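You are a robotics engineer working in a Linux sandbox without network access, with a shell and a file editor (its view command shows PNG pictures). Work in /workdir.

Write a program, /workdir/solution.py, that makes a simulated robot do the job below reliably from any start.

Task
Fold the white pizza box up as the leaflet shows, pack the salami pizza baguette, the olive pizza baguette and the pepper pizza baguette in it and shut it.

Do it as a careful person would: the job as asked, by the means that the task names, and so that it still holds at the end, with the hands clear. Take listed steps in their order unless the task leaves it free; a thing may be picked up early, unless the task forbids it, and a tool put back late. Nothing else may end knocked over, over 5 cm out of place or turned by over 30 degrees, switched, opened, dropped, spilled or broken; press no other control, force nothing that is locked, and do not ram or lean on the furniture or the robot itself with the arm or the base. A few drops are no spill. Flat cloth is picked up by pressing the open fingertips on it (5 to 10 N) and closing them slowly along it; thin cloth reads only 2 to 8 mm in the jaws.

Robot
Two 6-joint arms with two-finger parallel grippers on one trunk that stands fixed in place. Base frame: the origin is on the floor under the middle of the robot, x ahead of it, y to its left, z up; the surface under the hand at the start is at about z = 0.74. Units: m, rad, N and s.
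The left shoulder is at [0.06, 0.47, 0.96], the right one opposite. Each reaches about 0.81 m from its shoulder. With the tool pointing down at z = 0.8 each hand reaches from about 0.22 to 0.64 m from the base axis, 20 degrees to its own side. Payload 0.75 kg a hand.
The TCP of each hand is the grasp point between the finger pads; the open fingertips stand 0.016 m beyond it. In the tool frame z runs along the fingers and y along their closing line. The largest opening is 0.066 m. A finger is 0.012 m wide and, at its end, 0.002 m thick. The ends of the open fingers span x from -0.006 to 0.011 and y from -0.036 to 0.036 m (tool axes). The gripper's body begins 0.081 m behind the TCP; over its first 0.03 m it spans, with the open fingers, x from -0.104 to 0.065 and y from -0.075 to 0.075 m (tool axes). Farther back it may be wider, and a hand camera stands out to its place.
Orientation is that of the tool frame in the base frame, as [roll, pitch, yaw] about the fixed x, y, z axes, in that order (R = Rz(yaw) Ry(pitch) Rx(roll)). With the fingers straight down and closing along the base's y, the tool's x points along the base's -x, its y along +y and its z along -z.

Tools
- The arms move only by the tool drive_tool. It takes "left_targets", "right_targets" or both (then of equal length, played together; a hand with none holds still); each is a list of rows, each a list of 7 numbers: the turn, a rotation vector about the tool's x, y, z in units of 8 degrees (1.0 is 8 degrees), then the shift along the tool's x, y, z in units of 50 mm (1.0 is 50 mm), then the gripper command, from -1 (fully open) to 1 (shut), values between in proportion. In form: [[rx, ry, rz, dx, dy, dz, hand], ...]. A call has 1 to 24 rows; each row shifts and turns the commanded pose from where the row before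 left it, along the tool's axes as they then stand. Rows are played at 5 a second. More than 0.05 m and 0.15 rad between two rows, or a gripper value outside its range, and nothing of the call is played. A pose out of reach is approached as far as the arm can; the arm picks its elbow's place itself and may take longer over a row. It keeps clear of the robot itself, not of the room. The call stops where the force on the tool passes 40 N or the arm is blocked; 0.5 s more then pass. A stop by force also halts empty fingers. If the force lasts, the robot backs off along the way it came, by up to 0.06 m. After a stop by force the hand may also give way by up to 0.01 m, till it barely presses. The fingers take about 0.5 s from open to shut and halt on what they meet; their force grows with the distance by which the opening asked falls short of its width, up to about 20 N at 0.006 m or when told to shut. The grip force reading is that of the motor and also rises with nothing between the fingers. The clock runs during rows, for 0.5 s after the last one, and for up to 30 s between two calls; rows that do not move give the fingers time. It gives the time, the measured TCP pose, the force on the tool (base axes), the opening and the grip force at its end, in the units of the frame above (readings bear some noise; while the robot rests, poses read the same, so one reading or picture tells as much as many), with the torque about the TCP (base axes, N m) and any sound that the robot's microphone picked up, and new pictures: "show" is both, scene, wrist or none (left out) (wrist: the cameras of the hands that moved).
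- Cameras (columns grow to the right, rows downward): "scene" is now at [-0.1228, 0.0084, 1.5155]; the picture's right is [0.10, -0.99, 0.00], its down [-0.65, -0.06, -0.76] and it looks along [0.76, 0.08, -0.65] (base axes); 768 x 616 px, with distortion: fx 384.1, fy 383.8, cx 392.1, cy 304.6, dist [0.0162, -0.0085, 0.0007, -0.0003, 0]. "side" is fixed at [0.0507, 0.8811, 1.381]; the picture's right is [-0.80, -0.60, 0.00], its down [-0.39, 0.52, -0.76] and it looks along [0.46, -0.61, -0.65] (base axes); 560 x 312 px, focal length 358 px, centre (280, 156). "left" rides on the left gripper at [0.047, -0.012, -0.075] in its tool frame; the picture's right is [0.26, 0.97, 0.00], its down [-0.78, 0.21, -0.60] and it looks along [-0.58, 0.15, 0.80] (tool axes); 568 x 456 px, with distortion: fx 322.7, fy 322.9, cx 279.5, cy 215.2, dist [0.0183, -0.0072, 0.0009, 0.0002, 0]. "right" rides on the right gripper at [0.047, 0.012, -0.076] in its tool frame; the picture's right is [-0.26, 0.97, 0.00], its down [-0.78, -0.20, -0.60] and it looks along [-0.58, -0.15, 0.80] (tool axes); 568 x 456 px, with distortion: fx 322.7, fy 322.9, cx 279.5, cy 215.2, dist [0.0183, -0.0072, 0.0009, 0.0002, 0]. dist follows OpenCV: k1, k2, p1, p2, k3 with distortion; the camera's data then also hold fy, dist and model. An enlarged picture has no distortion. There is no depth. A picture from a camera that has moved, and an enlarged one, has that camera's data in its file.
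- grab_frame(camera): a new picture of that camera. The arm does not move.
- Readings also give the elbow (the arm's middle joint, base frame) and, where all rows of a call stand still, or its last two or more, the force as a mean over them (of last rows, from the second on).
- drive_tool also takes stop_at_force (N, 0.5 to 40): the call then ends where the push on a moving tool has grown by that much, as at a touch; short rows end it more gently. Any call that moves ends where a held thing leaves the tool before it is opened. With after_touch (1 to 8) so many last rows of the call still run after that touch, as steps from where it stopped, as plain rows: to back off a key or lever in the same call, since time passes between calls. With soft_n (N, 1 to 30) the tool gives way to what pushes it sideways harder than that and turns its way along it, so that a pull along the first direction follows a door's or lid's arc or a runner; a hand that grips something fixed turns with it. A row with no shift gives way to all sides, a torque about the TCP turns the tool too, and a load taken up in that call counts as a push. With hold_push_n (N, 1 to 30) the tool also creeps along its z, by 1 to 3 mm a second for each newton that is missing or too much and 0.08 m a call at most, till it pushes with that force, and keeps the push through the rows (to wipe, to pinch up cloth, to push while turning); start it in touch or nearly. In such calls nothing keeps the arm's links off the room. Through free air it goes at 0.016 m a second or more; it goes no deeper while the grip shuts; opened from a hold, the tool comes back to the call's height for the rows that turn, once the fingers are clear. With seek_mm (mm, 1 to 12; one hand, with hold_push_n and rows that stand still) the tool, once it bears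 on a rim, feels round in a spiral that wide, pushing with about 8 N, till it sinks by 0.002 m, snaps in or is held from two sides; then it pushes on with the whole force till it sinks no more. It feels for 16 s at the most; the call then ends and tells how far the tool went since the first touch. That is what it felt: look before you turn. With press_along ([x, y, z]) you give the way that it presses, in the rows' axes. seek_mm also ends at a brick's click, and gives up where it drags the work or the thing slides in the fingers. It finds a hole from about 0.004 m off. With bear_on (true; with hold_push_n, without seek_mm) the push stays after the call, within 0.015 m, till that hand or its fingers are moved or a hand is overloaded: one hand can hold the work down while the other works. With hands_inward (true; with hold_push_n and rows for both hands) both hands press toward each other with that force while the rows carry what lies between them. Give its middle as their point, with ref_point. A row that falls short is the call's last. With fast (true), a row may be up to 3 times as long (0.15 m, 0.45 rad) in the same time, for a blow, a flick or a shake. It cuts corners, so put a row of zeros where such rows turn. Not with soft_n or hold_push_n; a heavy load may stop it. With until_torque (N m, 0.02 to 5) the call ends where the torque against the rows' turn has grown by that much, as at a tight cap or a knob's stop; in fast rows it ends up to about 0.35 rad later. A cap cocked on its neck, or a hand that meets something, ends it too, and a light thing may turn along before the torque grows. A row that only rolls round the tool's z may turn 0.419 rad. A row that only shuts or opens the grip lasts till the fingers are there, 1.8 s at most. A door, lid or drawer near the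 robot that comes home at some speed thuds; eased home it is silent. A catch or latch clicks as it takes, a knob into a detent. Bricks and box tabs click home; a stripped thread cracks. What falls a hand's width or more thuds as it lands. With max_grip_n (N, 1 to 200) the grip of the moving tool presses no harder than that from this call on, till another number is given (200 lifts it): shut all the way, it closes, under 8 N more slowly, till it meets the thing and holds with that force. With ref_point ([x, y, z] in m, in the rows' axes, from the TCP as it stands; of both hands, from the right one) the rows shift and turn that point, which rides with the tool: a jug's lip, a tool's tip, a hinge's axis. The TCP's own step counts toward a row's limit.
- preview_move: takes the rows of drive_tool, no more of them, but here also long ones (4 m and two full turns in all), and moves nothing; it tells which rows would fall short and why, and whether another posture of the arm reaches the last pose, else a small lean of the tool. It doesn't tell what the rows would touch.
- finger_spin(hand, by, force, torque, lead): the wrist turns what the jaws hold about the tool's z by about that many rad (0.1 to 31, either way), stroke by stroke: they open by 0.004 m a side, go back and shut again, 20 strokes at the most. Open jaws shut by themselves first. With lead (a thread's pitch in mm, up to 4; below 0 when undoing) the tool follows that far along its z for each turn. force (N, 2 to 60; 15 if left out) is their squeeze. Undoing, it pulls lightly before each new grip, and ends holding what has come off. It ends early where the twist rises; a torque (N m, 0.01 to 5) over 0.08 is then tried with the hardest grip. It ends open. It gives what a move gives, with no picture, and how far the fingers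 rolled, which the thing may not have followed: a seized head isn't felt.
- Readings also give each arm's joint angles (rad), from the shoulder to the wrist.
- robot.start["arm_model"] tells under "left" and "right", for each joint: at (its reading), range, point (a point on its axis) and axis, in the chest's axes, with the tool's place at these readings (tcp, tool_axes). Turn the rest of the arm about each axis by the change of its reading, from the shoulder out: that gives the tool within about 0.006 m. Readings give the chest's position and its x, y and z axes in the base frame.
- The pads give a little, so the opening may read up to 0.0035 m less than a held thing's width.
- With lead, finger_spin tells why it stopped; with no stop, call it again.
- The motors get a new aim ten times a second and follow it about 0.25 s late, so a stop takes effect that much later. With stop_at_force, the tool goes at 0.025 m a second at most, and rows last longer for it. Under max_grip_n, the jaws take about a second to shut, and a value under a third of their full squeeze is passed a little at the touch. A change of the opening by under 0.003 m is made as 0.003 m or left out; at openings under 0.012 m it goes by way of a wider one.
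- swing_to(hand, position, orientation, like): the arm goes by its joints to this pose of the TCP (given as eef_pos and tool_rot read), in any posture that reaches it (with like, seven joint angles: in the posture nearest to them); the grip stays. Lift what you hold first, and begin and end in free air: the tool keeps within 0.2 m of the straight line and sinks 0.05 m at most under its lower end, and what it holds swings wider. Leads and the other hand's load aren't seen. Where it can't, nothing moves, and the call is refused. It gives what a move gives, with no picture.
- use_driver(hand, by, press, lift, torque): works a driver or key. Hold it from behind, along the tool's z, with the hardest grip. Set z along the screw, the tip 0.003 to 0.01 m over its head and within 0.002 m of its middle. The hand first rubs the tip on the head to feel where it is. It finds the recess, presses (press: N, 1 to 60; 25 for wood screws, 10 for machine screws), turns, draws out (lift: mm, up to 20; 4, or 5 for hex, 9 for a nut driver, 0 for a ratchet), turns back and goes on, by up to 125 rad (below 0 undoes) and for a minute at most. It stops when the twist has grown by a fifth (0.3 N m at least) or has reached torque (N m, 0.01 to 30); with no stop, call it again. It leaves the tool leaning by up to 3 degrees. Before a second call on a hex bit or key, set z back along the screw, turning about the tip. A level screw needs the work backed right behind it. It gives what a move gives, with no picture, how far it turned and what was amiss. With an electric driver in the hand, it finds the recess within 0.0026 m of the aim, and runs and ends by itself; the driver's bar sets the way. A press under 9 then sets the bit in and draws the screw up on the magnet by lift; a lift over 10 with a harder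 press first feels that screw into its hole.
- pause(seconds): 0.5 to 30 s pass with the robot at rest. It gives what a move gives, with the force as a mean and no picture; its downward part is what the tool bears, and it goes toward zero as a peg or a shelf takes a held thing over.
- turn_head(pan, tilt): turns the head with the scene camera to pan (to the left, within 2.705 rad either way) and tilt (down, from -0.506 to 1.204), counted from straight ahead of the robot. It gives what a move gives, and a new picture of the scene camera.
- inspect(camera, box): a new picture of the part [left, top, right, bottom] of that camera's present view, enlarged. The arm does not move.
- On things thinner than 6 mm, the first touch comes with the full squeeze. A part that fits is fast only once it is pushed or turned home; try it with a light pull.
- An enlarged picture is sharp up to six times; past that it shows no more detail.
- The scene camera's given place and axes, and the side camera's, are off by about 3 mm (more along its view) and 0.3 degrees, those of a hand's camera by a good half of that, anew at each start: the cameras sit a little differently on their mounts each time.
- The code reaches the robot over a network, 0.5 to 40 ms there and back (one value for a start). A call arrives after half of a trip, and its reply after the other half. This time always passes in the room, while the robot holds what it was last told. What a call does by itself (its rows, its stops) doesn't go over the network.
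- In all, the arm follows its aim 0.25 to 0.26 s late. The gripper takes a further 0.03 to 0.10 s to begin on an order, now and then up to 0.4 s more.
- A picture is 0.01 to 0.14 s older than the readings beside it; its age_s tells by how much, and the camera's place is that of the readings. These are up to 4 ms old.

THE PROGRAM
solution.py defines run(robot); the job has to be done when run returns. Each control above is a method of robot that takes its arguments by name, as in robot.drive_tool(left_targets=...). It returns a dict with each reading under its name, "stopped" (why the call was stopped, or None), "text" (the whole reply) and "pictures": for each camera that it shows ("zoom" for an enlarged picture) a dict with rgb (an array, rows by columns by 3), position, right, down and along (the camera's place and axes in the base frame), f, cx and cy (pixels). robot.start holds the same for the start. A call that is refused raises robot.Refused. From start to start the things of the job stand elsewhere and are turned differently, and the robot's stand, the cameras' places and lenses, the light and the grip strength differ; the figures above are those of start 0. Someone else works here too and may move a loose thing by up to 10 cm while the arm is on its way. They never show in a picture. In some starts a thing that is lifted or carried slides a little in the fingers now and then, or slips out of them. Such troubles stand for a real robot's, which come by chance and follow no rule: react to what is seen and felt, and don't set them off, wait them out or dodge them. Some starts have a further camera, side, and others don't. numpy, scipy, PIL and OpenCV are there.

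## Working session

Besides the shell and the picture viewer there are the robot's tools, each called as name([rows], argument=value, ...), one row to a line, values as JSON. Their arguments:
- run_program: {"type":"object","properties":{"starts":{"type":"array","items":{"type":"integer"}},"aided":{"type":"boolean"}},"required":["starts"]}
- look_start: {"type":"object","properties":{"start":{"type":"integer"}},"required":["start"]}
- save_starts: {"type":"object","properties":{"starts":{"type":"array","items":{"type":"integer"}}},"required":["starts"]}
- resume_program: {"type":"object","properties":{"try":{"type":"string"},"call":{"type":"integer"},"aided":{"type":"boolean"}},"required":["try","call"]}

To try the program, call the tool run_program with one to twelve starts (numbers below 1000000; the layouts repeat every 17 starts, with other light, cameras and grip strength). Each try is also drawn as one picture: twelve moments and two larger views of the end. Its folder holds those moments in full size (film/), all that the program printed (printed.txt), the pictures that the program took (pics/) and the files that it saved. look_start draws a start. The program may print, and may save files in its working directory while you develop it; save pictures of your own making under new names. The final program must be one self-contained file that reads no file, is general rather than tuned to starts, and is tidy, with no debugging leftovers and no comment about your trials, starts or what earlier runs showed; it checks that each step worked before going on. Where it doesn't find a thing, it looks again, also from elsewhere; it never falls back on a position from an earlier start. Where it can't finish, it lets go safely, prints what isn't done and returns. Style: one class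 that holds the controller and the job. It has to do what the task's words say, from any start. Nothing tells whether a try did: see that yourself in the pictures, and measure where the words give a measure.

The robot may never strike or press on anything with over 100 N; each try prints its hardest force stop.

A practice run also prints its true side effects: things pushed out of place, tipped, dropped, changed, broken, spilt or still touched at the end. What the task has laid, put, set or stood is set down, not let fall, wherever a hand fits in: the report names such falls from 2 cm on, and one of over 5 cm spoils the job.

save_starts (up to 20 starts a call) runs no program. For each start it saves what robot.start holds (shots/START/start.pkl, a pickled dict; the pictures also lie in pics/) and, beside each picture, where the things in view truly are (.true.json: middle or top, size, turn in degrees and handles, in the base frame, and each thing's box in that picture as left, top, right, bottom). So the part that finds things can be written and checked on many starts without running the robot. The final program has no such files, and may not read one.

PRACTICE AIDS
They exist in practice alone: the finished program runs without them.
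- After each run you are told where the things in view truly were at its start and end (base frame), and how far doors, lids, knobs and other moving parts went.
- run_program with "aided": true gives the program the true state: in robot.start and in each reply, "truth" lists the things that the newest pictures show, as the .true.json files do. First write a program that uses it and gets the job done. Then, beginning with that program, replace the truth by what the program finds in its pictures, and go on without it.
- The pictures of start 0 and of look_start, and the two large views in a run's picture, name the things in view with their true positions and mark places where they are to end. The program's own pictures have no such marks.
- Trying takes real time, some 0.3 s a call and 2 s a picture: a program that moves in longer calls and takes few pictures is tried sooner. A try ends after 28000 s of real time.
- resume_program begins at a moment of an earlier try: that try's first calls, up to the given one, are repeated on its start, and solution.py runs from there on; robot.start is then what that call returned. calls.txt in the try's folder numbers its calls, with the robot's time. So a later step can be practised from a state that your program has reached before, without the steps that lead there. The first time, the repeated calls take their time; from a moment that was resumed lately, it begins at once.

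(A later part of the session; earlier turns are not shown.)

View /tmp/m3.png

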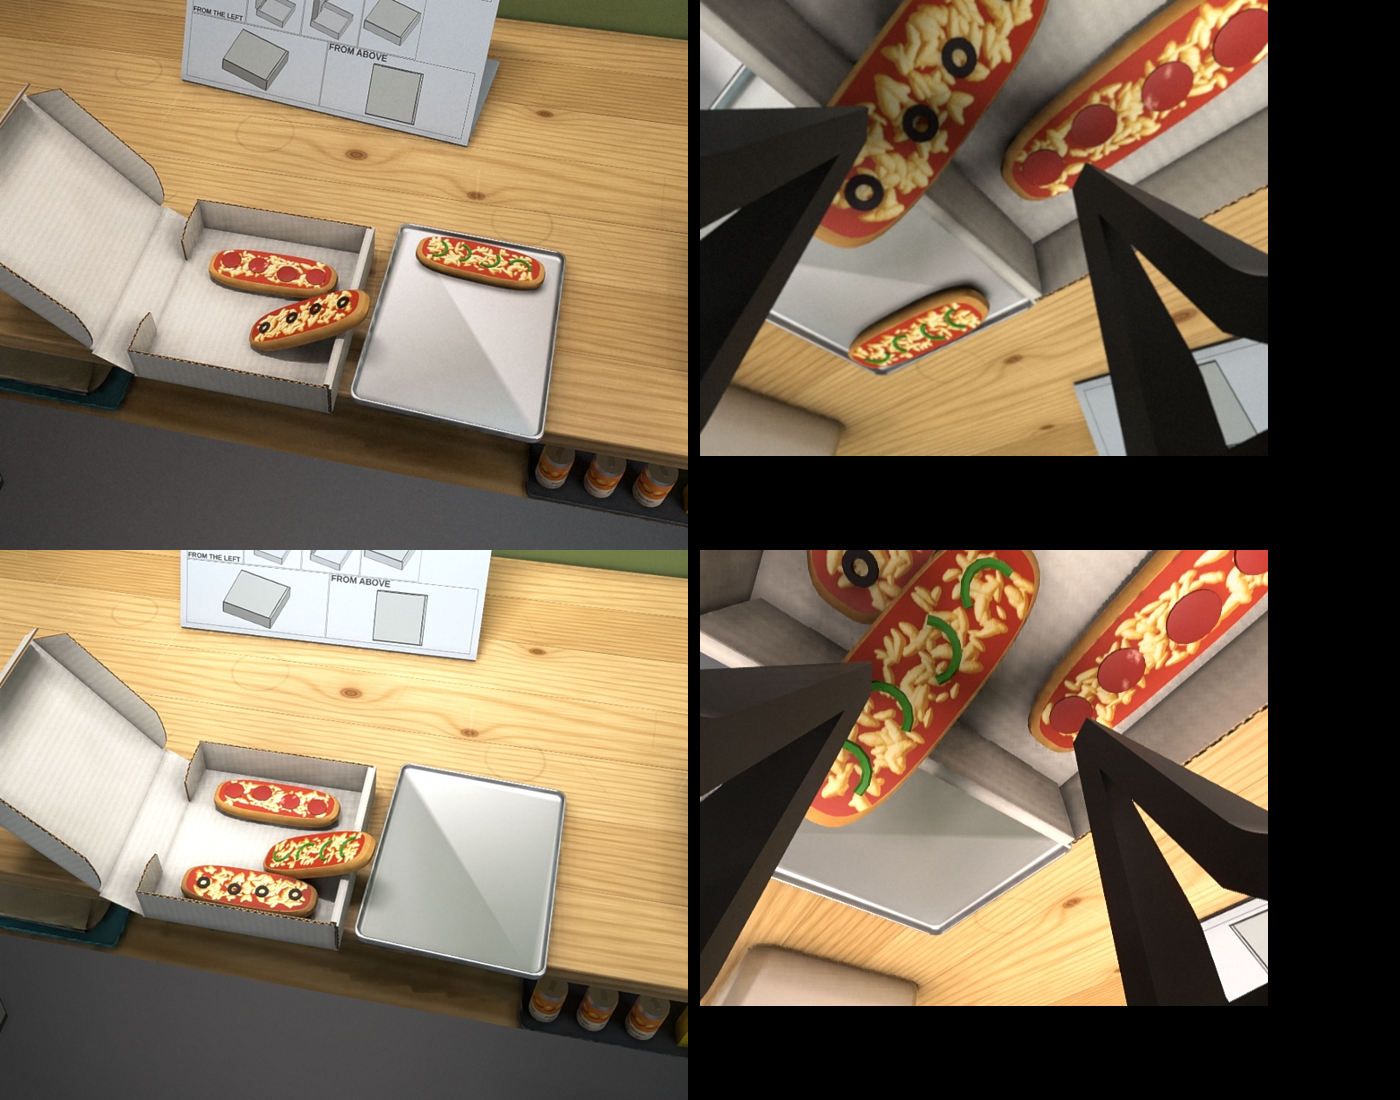

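```bash
cd /workdir && ls && wc -l src/*.py job.py && cmp job.py solution.py && echo same && cat mk.sh && cat dev.json
```

```text
__pycache__
body.py
boxm.py
cal1.py
core.py
dev.json
dev.py
dev_solution.py
dry.py
dry2.py
dry2_ctx11.py
dry3.py
e1.py
ev.py
exp1.py
exp_fault.py
exp_near.py
ff.sh
fg.sh
fit061.pkl
fl.sh
foodcal.py
geo0.py
grasps.py
id1.py
id2.py
id3.py
id4.py
id5.py
id6.py
id7.py
job.py
job_ctx16.py
kin.py
lagfit.py
last.sh
lay.py
layouts.json
lg.py
m1.png
m2.png
mk.sh
montage.py
near.pkl
old_collect.py
ortho.py
pick_0
pick_1
pics
rep.py
runs
shots
sol_chain.py
sol_front.py
sol_main.py
solution.py
src
src_ctx10
src_ctx11
src_ctx13
src_ctx14
src_ctx15a
src_ctx16a
start0
t1.py
t2.py
t3.py
v.png
wrap.py
wrap_ctx11.py
   294 src/a_head.py
   306 src/b_move.py
   343 src/c_see.py
   406 src/d_fold.py
   340 src/e_pack.py
  1689 job.py
  3378 total
same
#!/bin/bash
cd /workdir; cat src/a_head.py src/b_move.py src/c_see.py src/d_fold.py src/e_pack.py > job.py; python3 -m pyflakes job.py 2>/dev/null; python3 -c "import job"
{"until":15,"oracle":false,"misses":9,"film":[],"exp":"exp_fault.py",
"faults":{"2":["fetch"],"14":["fetch"],"1":["slip",0,0.15],"6":["slip",1,1.0],"11":["slip",2,0.55],
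"10":["move",4,[0.06,-0.06]],"5":["move",5,[0.05,0.07]],"8":["move",7,[0.06,0.06]],"9":["move",12,[0.07,0.05]],"13":["move",15,[0.05,-0.07]]}}
```

```bash
cd /workdir && cat src/e_pack.py
```

```text
    # ---- Packing ----

    def from_room(self, point, tool, opening):
        return self.to_box(point), self.box_frame()[1].T @ tool, opening

    def baguette_grip(self, arm, point, yaw, pitch):
        """The open jaws round a baguette's middle, leaning along it toward the shoulder."""
        along = Rz(yaw)[:, 0] * np.sign(Rz(yaw)[:, 0] @ (point - SHOULDER[arm.name]))
        tip = point + (0, 0, TRAY_FLOOR + 0.006 + 0.004 * sind(pitch))
        return self.from_room(tip, Rz(heading(along)) @ Ry(-pitch) @ DOWN, OPEN)

    def slot_grip(self, arm, kind, pitch, box):
        turn = rotmat((0, 0, box[3]))
        slot = box[:3] + turn @ vec(SLOTS[kind], 0, 0.002)
        return (*self.baguette_grip(arm, slot, heading(turn[:, 1]), pitch)[:2], 0.0)

    def packing_way(self, kind, point, yaw, box, margins=(0.016, 0)):
        """The arm and the least pitch with which one grip takes a baguette to its slot, if any."""
        for margin, pitch, arm in product(margins, (0, 10, 18, 26), self.arms):
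            shoulder = self.to_box(SHOULDER[arm.name])
            poses = self.baguette_grip(arm, point, yaw, pitch), self.slot_grip(arm, kind, pitch, box)
            if all(self.reaches(arm, tip + margin * unit(tip - shoulder) + (0, 0, lift), tool)
                   for tip, tool, _ in poses for lift in (0, LIFT)):
                return arm, pitch
        return None

    def arrange(self, food):
        """Move the box, and the tray as little as will do, till each baguette can go to its slot."""
        room = self.tray[0][0] - self.edge - 0.06 if self.tray else 0
        shifts = product(np.linspace(0, -max(room, 0), 13), np.linspace(0, 0.14 * bool(self.tray), 15), [0])
        for margin, shift in product((0.016, 0.004), sorted(map(np.array, shifts), key=np.linalg.norm)):
            box = vec(max(0.378, self.edge + 0.075), self.free[0] + shift[1] + 0.124, self.state[BOX[2]], 0)
            if box[1] < min(self.free[1] - 0.3, 0.29) and all(
                    self.packing_way(kind, point + shift * self.on_tray(point), yaw, box, [margin])
                    for kind, (point, yaw) in food.items()):
                self.move_box(box[:2])
                if shift.any():
                    self.drag_tray(shift)
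                return
        raise RuntimeError("a baguette is out of reach")

    def move_box(self, place):
        if self.stands_at(place, 0.008):
            return
        if np.hypot(*(place - SHOULDER["right"][:2])) > 0.79 or not self.can_hold(place):
            self.fetch_box(place)
        else:
            self.hold_box(place, 0.008)
            self.release_box()

    def on_tray(self, point):
        return bool(self.tray) and outside(((point - self.tray[0]) @ Rz(self.tray[1]))[:2], TRAY) < 0

    def tray_stroke(self, shift, food):
        """The arm, its pose on a free strip of the tray's floor, and as much of a shift as it reaches."""
        middle, yaw = self.tray
        strips = middle + np.outer(np.arange(0, -0.08, -0.002), Rz(yaw)[:, 0])
        room = np.min([np.full(len(strips), 0.04)]
                      + [outside(((strips - point) @ Rz(turn))[:, :2], SAUCE) for point, turn in food], 0)
        for share, strip, pitch, arm in product((1, 0.7, 0.4), strips[room > room.max() - 0.0005],
                                                (0, 8, 16, 24), self.arms[::-1]):
            poses = [self.from_room(strip + way + (0, 0, 0.012), Rz(yaw) @ Ry(-pitch) @ DOWN, 0.06)
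                     for way in (0, share * shift)]
            if all(self.reaches(arm, *pose[:2]) for pose in poses):
                return arm, poses[0], share * shift
        raise RuntimeError("the tray is out of reach")

    def drag_tray(self, shift):
        """Slide the tray by two fingertips that press on its floor."""
        food = self.find_food().values()
        if not self.tray:
            raise RuntimeError("the tray can't be made out")
        middle, (arm, pose, shift) = self.tray[0], self.tray_stroke(shift, food)
        hover = moved(pose, (0, 0, 0.07))
        self.travel(arm, self.solve(arm, *hover[:2]), hover[2])
        view = self.hand_view(arm)
        for point, yaw in food:
            if outside(((self.to_room(pose[0]) - point) @ Rz(yaw))[:2], SAUCE) < 0.03:
                self.check_unmoved(view, point, yaw, 0.012)
        self.arrive(arm, moved(pose, (0, 0, 0.02)))
        self.follow(arm, [pose], stride=0.006)
        self.drag(arm, shift, 9)
        self.park(arm)
        self.tray[0] = middle + shift / 2
        self.find_food()
        self.tray_moved = self.tray_moved + (self.tray[0] - middle if self.tray else shift)

    def sight_baguette(self, view, point, yaw):
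        """Place a baguette exactly by a hand's camera."""
        matches = self.outlines(view, view.sauce, SAUCE, point, 0.03, yaw + np.arange(-12, 13), SAUCE_HEIGHT, 0.001)
        if not matches or matches[0][0] < 0.2:
            raise RuntimeError("the baguette isn't where it was")
        return matches[0][1:]

    def check_unmoved(self, view, point, yaw, slack):
        if abs((self.sight_baguette(view, point, yaw)[0] - point) @ Rz(yaw)[:, 1]) > slack:
            raise RuntimeError("a baguette has moved")

    def descend(self, arm, pose):
        """Come straight down with empty fingers, and on by as much as the arm stays above the pose."""
        self.follow(arm, [pose], stride=0.006)
        above = self.hand(arm, self.joints(arm))[0][2] - pose[0][2]
        if above > 0.003:
            self.shift(arm, (0, 0, -min(above, 0.005)), stride=0.003)

    def grasp_baguette(self, arm, point, yaw, pitch):
        hover = moved(self.baguette_grip(arm, point, yaw, pitch), (0, 0, LIFT))
        self.travel(arm, self.solve(arm, *hover[:2]), OPEN)
        point, yaw = self.sight_baguette(self.hand_view(arm), point, yaw)
        grip = self.baguette_grip(arm, point, yaw, pitch)
        self.arrive(arm, moved(grip, (0, 0, JUST_ABOVE)))
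        self.check_unmoved(self.hand_view(arm), point, yaw, 0.006)
        self.descend(arm, grip)
        self.set_jaws(arm, [0] * 8, max_grip_n=4.5)
        self.follow(arm, [moved(self.hand(arm), (0, 0, 0.003))] * 5, may_stop=True)
        self.shift(arm, (0, 0, LIFT), stride=0.012)
        self.check_load(arm)

    def check_load(self, arm):
        if not 0.036 < self.width(arm) < 0.054:
            raise RuntimeError("the baguette isn't in the hand")

    def make_room(self, arm, slot):
        """Open the jaws between the two baguettes in the box, so that the third one fits there."""
        self.approach(arm, moved(slot, (0, 0, LIFT)), moved(slot, (0, 0, LIFT)))
        self.arrive(arm, moved(slot, (0, 0, JUST_ABOVE)))
        self.descend(arm, slot)
        self.set_jaws(arm, [*steps(0, 0.063, 0.005), 0.063], max_grip_n=200)
        if self.width(arm) < 0.058:
            raise RuntimeError("the baguettes don't give way")
        self.set_jaws(arm, [0.05] * 2)
        self.shift(arm, (0, 0, LIFT), stride=0.012)

    def pack(self, kind):
        """Take one baguette from the tray and set it down in its slot."""
        self.placed.discard(kind)
        self.look()
        food = self.find_food()
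        wanted = {name: food[name] for name in SLOTS if name in food and name not in self.placed}
        if kind not in wanted:
            raise RuntimeError(f"the {kind} baguette is not to be seen")
        if not all(self.packing_way(name, *at, self.state[BOX]) for name, at in wanted.items()):
            self.arrange(wanted)
            wanted = self.find_food()
        way = kind in wanted and self.packing_way(kind, *wanted[kind], self.state[BOX])
        if not way:
            raise RuntimeError(f"the {kind} baguette is out of reach")
        arm, pitch = way
        slot = self.slot_grip(arm, kind, pitch, self.state[BOX])
        if len(self.placed) == 2 and np.abs(self.to_box(wanted[kind][0])[:2]).max() > 0.1:
            self.make_room(arm, slot)
        self.grasp_baguette(arm, *wanted[kind], pitch)
        for _ in range(2):
            self.follow(arm, [moved(slot, (0, 0, LIFT))], stride=0.015)
            self.look()
        self.arrive(arm, moved(slot, (0, 0, JUST_ABOVE)))
        self.check_load(arm)
        self.follow(arm, [slot], stride=0.005)
        self.set_jaws(arm, [0.058] * 4, max_grip_n=200)
        self.placed.add(kind)
        self.shift(arm, (0, 0, LIFT), stride=0.012)
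        self.clear_view(arm, {})

    def is_packed(self, kind):
        """Whether the baguette was set down and food, not bare card, is seen in its slot."""
        if kind not in self.placed:
            return False
        view = self.zoom_on(self.card_points(), 0.05)
        spots = self.to_room([(SLOTS[kind], y, SAUCE_HEIGHT) for y in np.arange(-0.045, 0.045, 0.001)])
        return sample(view.card, project(view.picture, self.camera(view, self.state), spots)).mean() < 0.6

    # ---- Step 9: shutting ----

    def behind_lid(self, back, lid, out=0.09, off=0.005):
        """The left hand's shut fingers on the outside of the lid, this far out from its hinge."""
        point = self.on_panel("lid", vec(0, 0.1559 + out, -off), {"back wall": back, "lid": lid})[0]
        slope = back + lid
        tool = Rx(min(slope - 132, -22 - 0.6 * np.clip(slope - 135, 0, 25))) @ Ry(-15) @ DOWN
        return point, self.leaning(self.left, point, tool), 0.0

    def push_lid(self, first, last, out):
        self.follow(self.left, [self.behind_lid(90, lid, out) for lid in steps(first, last, 3)])
        self.check_place(self.left, 0.011, "the lid catches")

    def lower_lid(self):
        """Push the lid over while the right hand holds the near wall, leaned out for the wing to enter."""
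        left, right = self.arms
        self.attempt("fold the flap in", lambda: self.angle("flap") > 70, self.fold_flap)
        self.hold_box((self.edge + 0.125, np.clip(self.free[1] - 0.5, self.free[0] + 0.125, self.lid_place()[1])))
        back, lid = self.angle("back wall"), self.angle("lid")
        self.approach(left, self.behind_lid(back, lid, 0.15, 0.025), self.behind_lid(back, lid, 0.18, 0.055))
        self.follow(left, [self.behind_lid(back + (90 - back) * share, lid + (25 - lid) * share, 0.15 - 0.06 * share)
                           for share in steps(0, 1, 0.08)])
        point, tool, _ = self.hand(right)
        self.follow(right, [(point - (0.002, 0, 0), Ry(-5) @ tool, 0.0)] * 4, max_grip_n=10)
        self.push_lid(25, 38, 0.09)
        self.let_go(right, 0.024, 0.09)

    def shut_lid(self):
        """The left hand pushes the lid down; the right one backs the box and tucks the flap in."""
        left, right = self.arms

        def at_front(y, z):
            return vec(-0.02, y, z), Rx(40) @ JAWS_X_FLIPPED, 0.0

        if self.lid_slope() < 128:
            self.lower_lid()
            self.follow(right, [at_front(-0.135, 0.08), at_front(-0.13, 0.04)])
            self.arrive(right, at_front(-0.114, 0.035))
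        else:
            self.approach(right, at_front(-0.114, 0.035), at_front(-0.14, 0.06))
            self.approach(left, self.behind_lid(90, 38, 0.09, 0.015))
        for first, last in ((38, 45), (45, 51), (51, 57)):
            self.push_lid(first, last, 0.09)
        self.follow(left, [self.behind_lid(90, 57 + k, 0.09 + 0.008 * k) for k in range(1, 11)])
        self.follow(right, [at_front(-0.125, 0.04)])
        self.arrive(right, at_front(-0.125, 0.07))
        self.push_lid(67, 76, 0.17)
        self.follow(right, [at_front(-0.092, 0.07)], stride=0.005)
        self.push_lid(76, 84, 0.17)
        self.follow(right, [at_front(-0.125, 0.07), at_front(-0.125, 0.04)])
        self.follow(left, [self.behind_lid(90, lid, 0.17) for lid in steps(84, 93, 2)])
        self.expect(dict.fromkeys(carried_by("back wall"), 90))
        self.wait(10)
        self.shift(left, (0, 0, 0.035), stride=0.01)
        self.follow(right, [at_front(-0.114, 0.035)], stride=0.005)
        self.square_back_wall()
        self.shift(right, (0, -0.02, 0.06))
        self.park(right)
        self.wait(10)
        self.clear_view(left, {})

    def square_back_wall(self):
        """Push the back wall upright, which slides the lid fully to the front."""
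        tool = self.hand(self.left)[1]
        above, behind = (vec(0, 0.135, 0.085), tool, 0.0), (vec(0, 0.13, 0.038), tool, 0.0)
        self.follow(self.left, [above, behind])
        self.shift(self.left, (0, -0.031, 0), stride=0.004)
        self.wait(10)
        self.follow(self.left, [behind, above])

    def is_shut(self):
        return self.lid_slope() > 174 and self.angle("flap") > 45

    # ---- The job ----

    def survey(self):
        """Find the box and the table, and learn the arms' errors from views of the flat blank."""
        for arm in self.arms:
            self.park(arm)
        self.find_box()
        self.measure_table(self.zoom_on(self.card_points(), 0.2))
        self.find_food()
        views = {"left": [((-0.05, 0.26, 0.11), Rx(-45) @ Ry(-22) @ DOWN), ((0.06, 0.1, 0.09), Ry(-45) @ JAWS_X),
                          ((-0.08, 0.08, 0.08), Ry(40) @ JAWS_X), ((0, -0.08, 0.08), JAWS_X_FLIPPED)],
                 "right": [((-0.05, -0.2, 0.15), Rz(60) @ Ry(-38) @ DOWN),
                           ((-0.06, -0.12, 0.08), Rx(27) @ JAWS_X_FLIPPED)]}
        for arm in self.arms:
            for point, tool in views[arm.name]:
                q = self.solve(arm, vec(*point), self.leaning(arm, vec(*point), tool))
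                if within(q, JOINT_EASE) and self.gaps(arm, [(q, OPEN)])[0] > 0.025:
                    self.travel(arm, q, OPEN)
                    self.look(arm)
            self.park(arm)
        self.surveyed = True

    def withdraw(self, arm):
        """Set down a baguette if one is held, open the jaws and draw the hand back."""
        self.regain(arm)
        loaded = arm.opening == 0 and self.width(arm) > 0.03
        if loaded:
            drop = max(self.hand(arm)[0][2] - 0.01, 0)
            self.shift(arm, (0, 0, -drop), stride=0.004, stop_at_force=6, may_stop=True)
        opening = 0.06 if loaded else min(OPEN, self.width(arm) + 0.018)
        self.set_jaws(arm, [opening] * 3, max_grip_n=200, may_stop=True)
        self.follow(arm, [self.backed(arm, self.hand(arm), 0.07)], stride=0.012, may_stop=True)

    def stand_back(self):
        """Let go of everything and park the arms, as far as each of them can."""
        for move, arm in product((self.withdraw, self.park), self.arms):
            if np.abs(arm.aim - PARKED).max() > 0.1:
                with suppress(RuntimeError):
                    move(arm)

    def back_off(self):
        self.stand_back()
        self.unseen.update(HINGE)
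        self.find_box()

    def attempt(self, aim, done, step):
        """Repeat a step until a look shows it done, backing off whenever it misses."""
        for _ in range(TRIES):
            if done():
                return
            try:
                step()
            except RuntimeError as miss:
                print(f"Trying to {aim}: {miss}.")
                self.back_off()
        if not done():
            raise RuntimeError(f"could not {aim}")

    def plan(self):
        """What is to be done in order: its name, how to tell that it is done, and how to do it."""
        def stands(hinge, least):
            return lambda: self.angle(hinge) > least

        return [
            ("survey the table", lambda: self.surveyed, self.survey),
            ("raise the near side wall", stands("near side", 72), partial(self.raise_side, "near")),
            ("raise the far side wall", stands("far side", 77), partial(self.raise_side, "far")),
            ("set the near side wall upright", stands("near side", 77), partial(self.raise_side, "near")),
            ("fold the ears in", lambda: not self.open_ears(), self.fold_ears),
            ("lock the front wall", self.front_is_locked, self.lock_front),
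            ("raise the lid", lambda: self.lid_slope() > 45, self.raise_lid),
            ("fold the near wing in", stands("near wing", 81.5), partial(self.fold_wing, "near")),
            ("fold the far wing in", stands("far wing", 81.5), partial(self.fold_wing, "far")),
            ("fold the flap in", stands("flap", 74), self.fold_flap),
            ("let go of the box", lambda: not self.holds(self.right), self.release_box),
            *[(f"pack the {kind} baguette", partial(self.is_packed, kind), partial(self.pack, kind))
              for kind in SLOTS],
            ("put the tray back", lambda: np.linalg.norm(self.tray_moved) < 0.02,
             lambda: self.drag_tray(-self.tray_moved)),
            ("shut the lid", self.is_shut, self.shut_lid),
        ]

    def run(self):
        plan = self.plan()
        for number, step in enumerate(plan):
            try:
                self.attempt(*step)
            except RuntimeError as failure:
                self.stand_back()
                print(f"Stopped: {failure}. Not done: {', '.join(aim for aim, *_ in plan[number:])}.")
                return
        print("The box is folded, packed and shut.")


def run(robot):
    BoxPacker(robot).run()
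```

```bash
cd /workdir && cat src/c_see.py
```

```text
    # ---- The box as the filter has it ----

    def box_frame(self, state=None):
        place = (self.state if state is None else state)[BOX]
        return place[:3], rotmat((0, 0, place[3]))

    def angles(self, state=None):
        return dict(zip(HINGE, np.degrees((self.state if state is None else state)[ANGLES])))

    def angle(self, hinge):
        return self.angles()[hinge]

    def to_room(self, point):
        origin, turn = self.box_frame()
        return origin + np.asarray(point) @ turn.T

    def to_box(self, point):
        origin, turn = self.box_frame()
        return (point - origin) @ turn

    def room_frames(self, state):
        """The turns and shifts of all panels, from the flat drawing to the room."""
        origin, turn = self.box_frame(state)
        turns, shifts = map(np.array, zip(*panel_frames(self.angles(state)).values()))
        return turn @ turns, origin + shifts @ turn.T

    def card_points(self, without=()):
        turns, shifts = self.room_frames(self.state)
        points = np.einsum("nij,nj->ni", turns[CARD_PANEL], CARD_POINT) + shifts[CARD_PANEL]
        return points[~np.isin(CARD_PANEL, [NAMES.index(name) for name in without])]

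    def forget(self, indices, doubt):
        self.doubt[indices, :] = self.doubt[:, indices] = 0
        self.doubt[indices, indices] = np.square(doubt)

    def expect(self, angles, felt=False):
        """Note where hinges should stand now. The next look searches for them, unless it was felt."""
        for hinge, angle in angles.items():
            self.state[HINGE[hinge]] = self.resting[NAMES.index(hinge) - 1] = np.radians(angle)
        if not felt:
            self.unseen.update(angles)

    # ---- Seeing ----

    def make_view(self, picture, arm=None):
        """A picture with its white balanced on the card, and what stuff it shows where."""
        rgb = cv2.GaussianBlur(picture["rgb"].astype("f4"), (0, 0), 0.7) + 4
        bright = rgb[rgb[..., 2] >= np.percentile(rgb[..., 2], 94)]
        rgb /= np.median(bright, 0)
        red, green, blue = rgb.transpose(2, 0, 1)
        dark = cv2.morphologyEx((rgb.max(2) < 0.36).astype("u1"), cv2.MORPH_OPEN, disc(4))
        axes = np.array([picture["right"], picture["down"], picture["along"]]).T
        view = SimpleNamespace(
            picture=picture, arm=arm, rgb=rgb, level=np.log(blue), maps={},
            card=((red < 1.52 * blue) & (blue > 0.3)).astype("f4"),
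            wood=((red > 1.5 * blue) & (red < 1.65 * green) & (red > 0.35)).astype("f4"),
            sauce=np.clip(np.log(red / green) / 0.6 - 0.6, 0, 1),
            hidden=cv2.dilate(dark, disc(2)).astype("f4"),
            place=np.array(picture["position"]), axes=Rotation.from_matrix(axes).as_matrix())
        if arm:
            view.q = self.joints(arm)
            point, tool = arm_frames(arm.name, view.q)[:2]
            view.place, view.axes = (view.place - point) @ tool, tool.T @ view.axes
        return view

    def camera(self, view, state):
        """The camera's true place and axes, and the twist of it that each state entry causes."""
        linear, angular = np.zeros((2, len(state), 3))
        if view.arm:
            mine = ARM[view.arm.name]
            q = view.q + state[mine[:6]] + state[JITTER]
            point, tool, joint_axes, origins = arm_frames(view.arm.name, q)
            base, mount = state[mine[6:9]], mine[9:]
            place, axes = point + base + tool @ view.place, tool @ view.axes
            for joints in (mine[:6], JITTER):
                linear[joints], angular[joints] = np.cross(origins + base, joint_axes), joint_axes
            linear[mine[6:9]], mounts = np.eye(3), [mount]
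        else:
            place, axes, mounts = view.place, view.axes, [HEAD, JITTER]
        for mount in mounts:
            place, axes = place + axes @ state[mount[:3]], axes @ rotmat(state[mount[3:]])
            linear[mount[:3]] = angular[mount[3:]] = axes.T
            linear[mount[3:]] = np.cross(place, axes.T)
        return place, axes, np.hstack([linear, angular])

    def visible_edges(self, view, state):
        """The rim points at which white card should end in the picture, and the way across."""
        camera = self.camera(view, state)
        turns, shifts = self.room_frames(state)
        point = np.einsum("nij,nj->ni", turns[RIM_PANEL], RIM_POINT) + shifts[RIM_PANEL]
        out, face = np.einsum("nij,nj->ni", turns[RIM_PANEL], RIM_OUT), turns[RIM_PANEL, :, 2]
        ray = unit(point - camera[0])
        facing, cut_facing = -(face * ray).sum(1), -(out * ray).sum(1)
        face = face * np.sign(facing)[:, None]
        point = point + face * CARD / 2
        beyond = unit(out * np.abs(facing)[:, None] - face * cut_facing[:, None])
        rays = (np.vstack([point, point + 0.006 * beyond]) - camera[0]) @ turns
        eye = np.einsum("pi,pij->pj", camera[0] - shifts, turns)[:, None]
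        share = -eye[..., 2] / (rays[..., 2] + 1e-12)
        met = (panel_at(eye + share[..., None] * rays) == np.arange(len(NAMES))[:, None]) & (share > 0)
        first, behind = np.split(np.where(met, share, 9).min(0), 2)
        depth = (point - camera[0]) @ camera[1][:, 2]
        shown = (depth > 0.03) & ((1 - first) * depth < 0.005) & ((1 - behind) * depth < 0.008)
        shown &= RIM_CUT & (cut_facing > 0.2) | (behind == 9) & (np.abs(facing) > 0.12)
        point, beyond, along = point[shown], beyond[shown], np.cross(out, face)[shown]
        pixel, ahead, past = (project(view.picture, camera, point + 1e-4 * d) for d in (0, along, beyond))
        across = unit(ahead - pixel)[:, ::-1] * (1, -1)
        across *= np.sign((across * (past - pixel)).sum(1))[:, None]
        return SimpleNamespace(point=point, pixel=pixel, across=across, panel=RIM_PANEL[shown],
                               camera=camera, turns=turns, shifts=shifts)

    def evidence(self, view, pixel, across, slack):
        """For each edge point: 1 if the picture has such an edge within the slack, below 0 if not."""
        if slack not in view.maps:
            dx, dy = (cv2.Sobel(view.level, -1, *order, scale=1 / 8) for order in ((1, 0), (0, 1)))
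            size, maps = np.hypot(dx, dy), []
            grid = np.dstack(np.meshgrid(*map(np.arange, size.shape[::-1]))).astype("f4")
            inner = grid + 2.5 * np.dstack([dx, dy]) / (size[..., None] + 1e-9)
            strength = np.clip(size / 0.06 - 0.4, 0, 1) * cv2.remap(view.card, inner, None, 0)
            for way in np.arange(16) * np.pi / 8:
                aligned = -(dx * np.cos(way) + dy * np.sin(way)) > 0.88 * size
                found = cv2.dilate(strength * aligned * (1 - view.hidden), disc(slack))
                found = cv2.GaussianBlur(found, (0, 0), 0.4 * slack)
                maps.append(np.pad(found - 0.45 * (1 - view.hidden), 1))
            view.maps[slack] = np.array(maps)
        maps = view.maps[slack]
        way = np.round(np.arctan2(across[..., 1], across[..., 0]) * 8 / np.pi).astype(int) % 16
        cell = np.clip(pixel + 1.5, 0, (maps.shape[2] - 1, maps.shape[1] - 1)).astype(int)
        return maps[way, cell[..., 1], cell[..., 0]] / 0.55

    def likeliest(self, view, states, slack, costs=0):
        edges = (self.visible_edges(view, state) for state in states)
        scores = [self.evidence(view, e.pixel, e.across, slack).sum() for e in edges]
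        return states[np.argmax(np.array(scores) - costs)]

    def search_place(self, view, state, reach, swing, size):
        """Slide and turn the whole box over a grid and return the state that suits best."""
        edges = self.visible_edges(view, state)
        thin = max(1, int(size / 0.003))
        points, across = edges.point[::thin] - state[BOX[:3]], edges.across[::thin]
        grid = np.r_[-reach, steps(-reach, reach, size)]
        slides = np.array(list(product(grid, grid, [0])))
        slack = max(2, round(0.6 * size * view.picture["f"]))
        best = -np.inf
        for yaw in np.r_[-swing, steps(-swing, swing, 220 * size)]:
            moved = state[BOX[:3]] + slides[:, None] + points @ Rz(yaw).T
            pixels = project(view.picture, edges.camera, moved)
            scores = self.evidence(view, pixels, across @ Rz(-yaw)[:2, :2].T, slack).sum(1)
            if scores.max() > best:
                best, change = scores.max(), np.r_[slides[scores.argmax()], np.radians(yaw)]
        state = state.copy()
        state[BOX] += change
        return state

    def search_angles(self, view, state, expected):
        """Swing each freshly moved hinge through its range, also with its child held level."""
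        if self.unseen.issuperset(FRONT):
            curls = [list(front_angles(*curl).values()) for curl in product(range(30, 91, 6), range(60, 181, 30))]
            states = np.tile(state, (len(curls) + 1, 1))
            states[1:, [HINGE[hinge] for hinge in FRONT]] = np.radians(curls)
            state = self.likeliest(view, states, 3, 3 * np.abs(states - expected)[:, ANGLES].sum(1))
        hinges = [hinge for hinge in HINGE if hinge in self.unseen]
        pairs = [(PANELS[hinge][0], hinge) for hinge in hinges[::-1] if PANELS[hinge][0] in hinges]
        for hinge, child in [(hinge, None) for hinge in hinges] + pairs * 2:
            for first, second in [(hinge, child)] + [(child, None)] * bool(child):
                size = 1.5 if "lid" in carried_by(first) and not second else 4
                options = np.radians(np.arange(-3, 125, size))
                states = np.tile(state, (len(options), 1))
                states[:, HINGE[first]] = options
                if second:
                    states[:, HINGE[second]] += state[HINGE[first]] - options
                away = np.abs(states - expected)[:, ANGLES].sum(1)
                state = self.likeliest(view, np.vstack([state, states]), 3,
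                                       np.r_[np.abs(state - expected)[ANGLES].sum(), away] * 3)
        return state

    def refine(self, view, state, prior, radii):
        """Pull the edges onto the picture's. Returns the state, its doubt and the share that fits."""
        sure = np.linalg.inv(self.doubt)
        for radius in radii:
            edges = self.visible_edges(view, state)
            offsets = np.arange(-radius - 3, radius + 3.1, 0.5)
            pixels = edges.pixel[:, None] + edges.across[:, None] * offsets[:, None]
            level, free = sample(view.level, pixels), sample(view.hidden, pixels, 1) < 0.5
            drop = (level[:, 4:-8] - level[:, 8:-4]) * (sample(view.card, pixels[:, :-12]) > 0.5)
            drop *= free[:, :-12] & free[:, 12:]
            peak = (np.minimum(drop, 0.2 + 0.2 * drop) * (1 - 0.4 * (offsets[6:-6] / radius)**2)).argmax(1)
            light = np.exp(level)
            fall = np.maximum(light[:, :-1] - light[:, 1:], 0)**2
            fall *= np.abs(offsets[1:] - 0.25 - offsets[6 + peak, None]) < 2.5
            miss = fall @ (offsets[1:] - 0.25) / (fall.sum(1) + 1e-12)
            found = drop[np.arange(len(peak)), peak] > 0.09
            weight = found / (1 + (miss / max(0.8, radius / 3))**2)**2
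            jacobian = self.edge_jacobian(view, state, edges, edges.pixel, edges.across)
            total = sure + jacobian.T @ (jacobian * weight[:, None])
            state = state + np.linalg.solve(total, jacobian.T @ (weight * miss) - sure @ (state - prior))
        fits = (found & (np.abs(miss) < 1.5))[free.all(1)]
        return state, np.linalg.inv(total), fits.sum() / max(len(fits), 40)

    def edge_jacobian(self, view, state, edges, pixel, across):
        """How many pixels each edge point moves across its edge with each entry of the state."""
        place, axes, camera_twists = edges.camera
        seen = (edges.point - place) @ axes
        slope = np.c_[across, -(across * seen[:, :2]).sum(1) / seen[:, 2]]
        slope = slope @ axes.T * view.picture["f"] / seen[:, 2:]
        lever = np.c_[slope, np.cross(edges.point, slope)]
        jacobian = -lever @ camera_twists.T
        jacobian[:, BOX[:3]] = slope
        jacobian[:, BOX[3]] = np.cross(edges.point - state[BOX[:3]], slope)[:, 2]
        for number, (_, pivot, axis, _) in list(enumerate(PANELS.values()))[1:]:
            axis = edges.turns[number] @ vec(*axis, 0)
            pivot = edges.turns[number] @ vec(*pivot, 0) + edges.shifts[number]
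            moved = lever @ np.r_[np.cross(pivot, axis), axis]
            jacobian[:, ANGLES[number - 1]] = moved * CARRIES[edges.panel, number - 1]
        return jacobian

    def fit_box(self, view, reach, least):
        """Find the box and its hinges in a view of the scene camera. Returns whether it fits."""
        self.state[JITTER] = 0
        self.forget(JITTER, [0.0003] * 3 + [0.0002] * 3)
        self.forget(BOX[[0, 1, 3]], (0.02, 0.02, 0.1))
        loose = {name for hinge in self.unseen for name in carried_by(hinge)}
        loose = np.array([hinge in loose for hinge in HINGE])
        self.forget(ANGLES, np.where(loose, 0.2, 0.05))
        state = self.state.copy()
        state[ANGLES] = np.where(loose, state[ANGLES], self.resting)
        if reach > 0.03:
            state = self.search_place(view, state, reach, 36, max(0.008, reach / 24))
        state = self.search_place(view, state, 0.021, 6, 0.003)
        starts = [state] + [self.search_angles(view, state, self.state)] * bool(self.unseen)
        fits = [self.refine(view, start, start, (9, 6, 4, 3, 2, 2)) for start in starts]
        state, doubt, share = fits[-1] if fits[-1][2] > fits[0][2] + 0.015 else fits[0]
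        least *= 0.7 if self.lid_slope() > 150 else 1
        if share > least:
            self.state, self.doubt, self.unseen = state, doubt, set()
            self.resting = np.where(loose | (doubt[ANGLES, ANGLES] < 0.02**2), state[ANGLES], self.resting)
        return share > least

    def fit_hand(self, view):
        """Learn an arm's errors from how its camera sees the box. Returns whether it fits."""
        self.state[JITTER] = 0
        self.forget(JITTER, np.radians([0.06, 0.08, 0.08, 0.25, 0.25, 0.25]))
        spread = np.linalg.cholesky(self.doubt + 1e-14 * np.eye(len(self.state)))
        state = self.state
        for count, scale, slack in ((300, 1, 14), (100, 0.4, 8)):
            guesses = state + scale * self.random.standard_normal((count, len(state))) @ spread.T
            state = self.likeliest(view, np.vstack([state, guesses]), slack)
        state, doubt, share = self.refine(view, state, self.state, (18, 12, 8, 5, 3, 2, 2))
        if share > 0.7:
            self.state, self.doubt = state, doubt
        return share > 0.7

    def zoom_on(self, points, margin):
        """An enlarged view from the scene camera that holds these points of the room."""
        scene = self.scene
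        camera = np.array(scene["position"]), np.array([scene["right"], scene["down"], scene["along"]]).T
        corners = margin * np.array(list(product((-1, 1), (-1, 1), [0])))
        pixels = project(scene, camera, (points[:, None] + corners).reshape(-1, 3))
        box = np.clip([pixels.min(0), pixels.max(0)], 0, scene["rgb"].shape[1::-1]).astype(int)
        reply = self.call("inspect", camera="scene", box=box.ravel().tolist())
        return self.make_view(reply["pictures"]["zoom"])

    def hand_view(self, arm):
        return self.make_view(self.call("grab_frame", camera=arm.name)["pictures"][arm.name], arm)

    def look(self, arm=None):
        """See where the box is, near its last place or farther off, and check an arm against it."""
        if not any(self.fit_box(self.zoom_on(self.card_points(), reach + 0.03), reach, least)
                   for reach, least in ((0.02, 0.75), (0.13, 0.55))):
            raise RuntimeError("the box can't be made out")
        if arm:
            self.fit_hand(self.hand_view(arm))

    def find_box(self):
        """Search the whole table for the box, with the head turned other ways if need be."""
        for pan, tilt in ((0.2, 0.9), (0.55, 0.9), (-0.15, 0.9), (0.2, 0.7)):
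            self.scene = self.call("turn_head", pan=pan, tilt=tilt)["pictures"]["scene"]
            if self.fit_box(self.zoom_on(self.card_points(), 0.25), 0.25, 0.6):
                return self.look()
        raise RuntimeError("the box is not to be found")

    def from_above(self, view, image, xs, ys, height):
        """An image of the view redrawn on a level grid: rows follow x and columns y."""
        points = np.stack(np.meshgrid(xs, ys, [self.state[BOX[2]] + height], indexing="ij"), -1)
        pixels = project(view.picture, self.camera(view, self.state), points[:, :, 0])
        return cv2.remap(image, pixels.astype("f4"), None, cv2.INTER_LINEAR)

    def measure_table(self, view):
        """Find the table's near edge, and how far the table is free past both ends of the blank."""
        xs, ys = np.arange(0.2, 0.7, 0.002), self.state[BOX[1]] + np.arange(-0.5, 0.7, 0.002)
        red = self.from_above(view, view.rgb[..., 0].copy(), xs, ys, 0) + 1e-3
        wood = self.from_above(view, view.wood, xs, ys, 0) > 0.5
        cells = np.stack(np.meshgrid(xs, ys, [0], indexing="ij"), -1)[:, :, 0]
        blank = cv2.dilate((panel_at(self.to_box(cells)) >= 0).astype("u1"), disc(6)) > 0
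        rise = gaussian_filter1d(np.log(red), 1, 0, order=1)
        rise = (np.minimum(rise, 0.1) * (np.roll(wood, -4, 0) & ~blank)).sum(1) / (~blank).sum(1)
        rise[xs > self.state[BOX[0]] - 0.05] = 0
        peaks = (rise > 0.5 * rise.max()) & (rise >= np.roll(rise, 1)) & (rise >= np.roll(rise, -1))
        self.edge = xs[peaks][-1]
        taken = ~(wood | blank) & (xs[:, None] > self.edge + 0.012) & (xs[:, None] < self.edge + 0.28)
        blocked, middle = taken.sum(0) > 8, self.to_room((0, 0.1, 0))[1]
        self.free = (max(ys[blocked & (ys < middle)], default=ys[0]),
                     min(ys[blocked & (ys > middle)], default=ys[-1]))

    def outlines(self, view, image, shape, middle, reach, yaws, height, cell=0.002):
        """Where the image is bright just inside a shape and dark outside: (score, point, yaw), best first."""
        grid = np.arange(-reach - shape[0], reach + shape[0], cell)
        top = self.from_above(view, image, middle[0] + grid, middle[1] + grid, height)
        span = np.arange(-round(1.3 * shape[0] / cell), round(1.3 * shape[0] / cell) + 1) * cell
        local, scores = np.stack(np.meshgrid(span, span, indexing="ij"), -1), []
        for yaw in yaws:
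            distance = outside(local @ Rz(yaw)[:2, :2], shape)
            inner, outer = (np.exp(-((distance - at) / 0.003)**2) for at in (-0.003, 0.005))
            scores.append(cv2.filter2D(top, -1, (inner / inner.sum() - outer / outer.sum()).astype("f4")))
        best, near = np.max(scores, 0), np.abs(grid) <= reach
        peaks = np.argwhere((best >= cv2.dilate(best, disc(0.03 / cell))) & near & near[:, None])
        found = [(best[i, j], vec(middle[0] + grid[i], middle[1] + grid[j], self.state[BOX[2]]),
                  yaws[np.argmax([score[i, j] for score in scores])]) for i, j in peaks]
        return sorted(found, key=lambda match: -match[0])

    def find_food(self):
        """The baguettes by kind as (point, yaw), and the tray under or beside them."""
        middle = vec(0.5, (self.free[0] + self.state[BOX[1]]) / 2 - 0.04, self.state[BOX[2]])
        view, food = self.zoom_on(middle + np.outer((-1, 1), (0, 0.12, 0)), 0.24), {}
        matches = self.outlines(view, view.sauce, SAUCE, middle, 0.32, np.arange(0, 180, 4), SAUCE_HEIGHT)
        for score, point, yaw in matches:
            spots = np.array(list(product(np.arange(-0.055, 0.055, 0.001), np.arange(-0.012, 0.012, 0.001),
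                                          [SAUCE_HEIGHT])))
            pixels = project(view.picture, self.camera(view, self.state), point + spots @ Rz(yaw).T)
            red, green, blue = (sample(view.rgb[..., k], pixels) for k in range(3))
            cheese = np.mean((green > 1.3 * blue) & (red < 1.4 * green))
            light = red / np.percentile(red, 80)
            toppings = {"salami": np.mean(red > 2 * green) / 0.48, "olive": np.mean(light < 0.35) / 0.13,
                        "pepper": np.mean((green > red) & (green > 1.3 * blue) & (light < 0.75)) / 0.15}
            if score > 0.27 and cheese > 0.1:
                food.setdefault(max(toppings, key=toppings.get), (point, yaw))
        around = self.tray[0] if self.tray else vec(0.5, self.free[0] - 0.1)
        score, *tray = self.outlines(view, 1 - view.wood, TRAY, around, 0.14, np.arange(-40, 41, 2), 0.01)[0]
        self.tray = tray if score > 0.3 else None
        if self.tray:
            self.free = tray[0][1] + np.abs(Rz(tray[1])[1, :2]) @ TRAY[:2], self.free[1]
        return food
```

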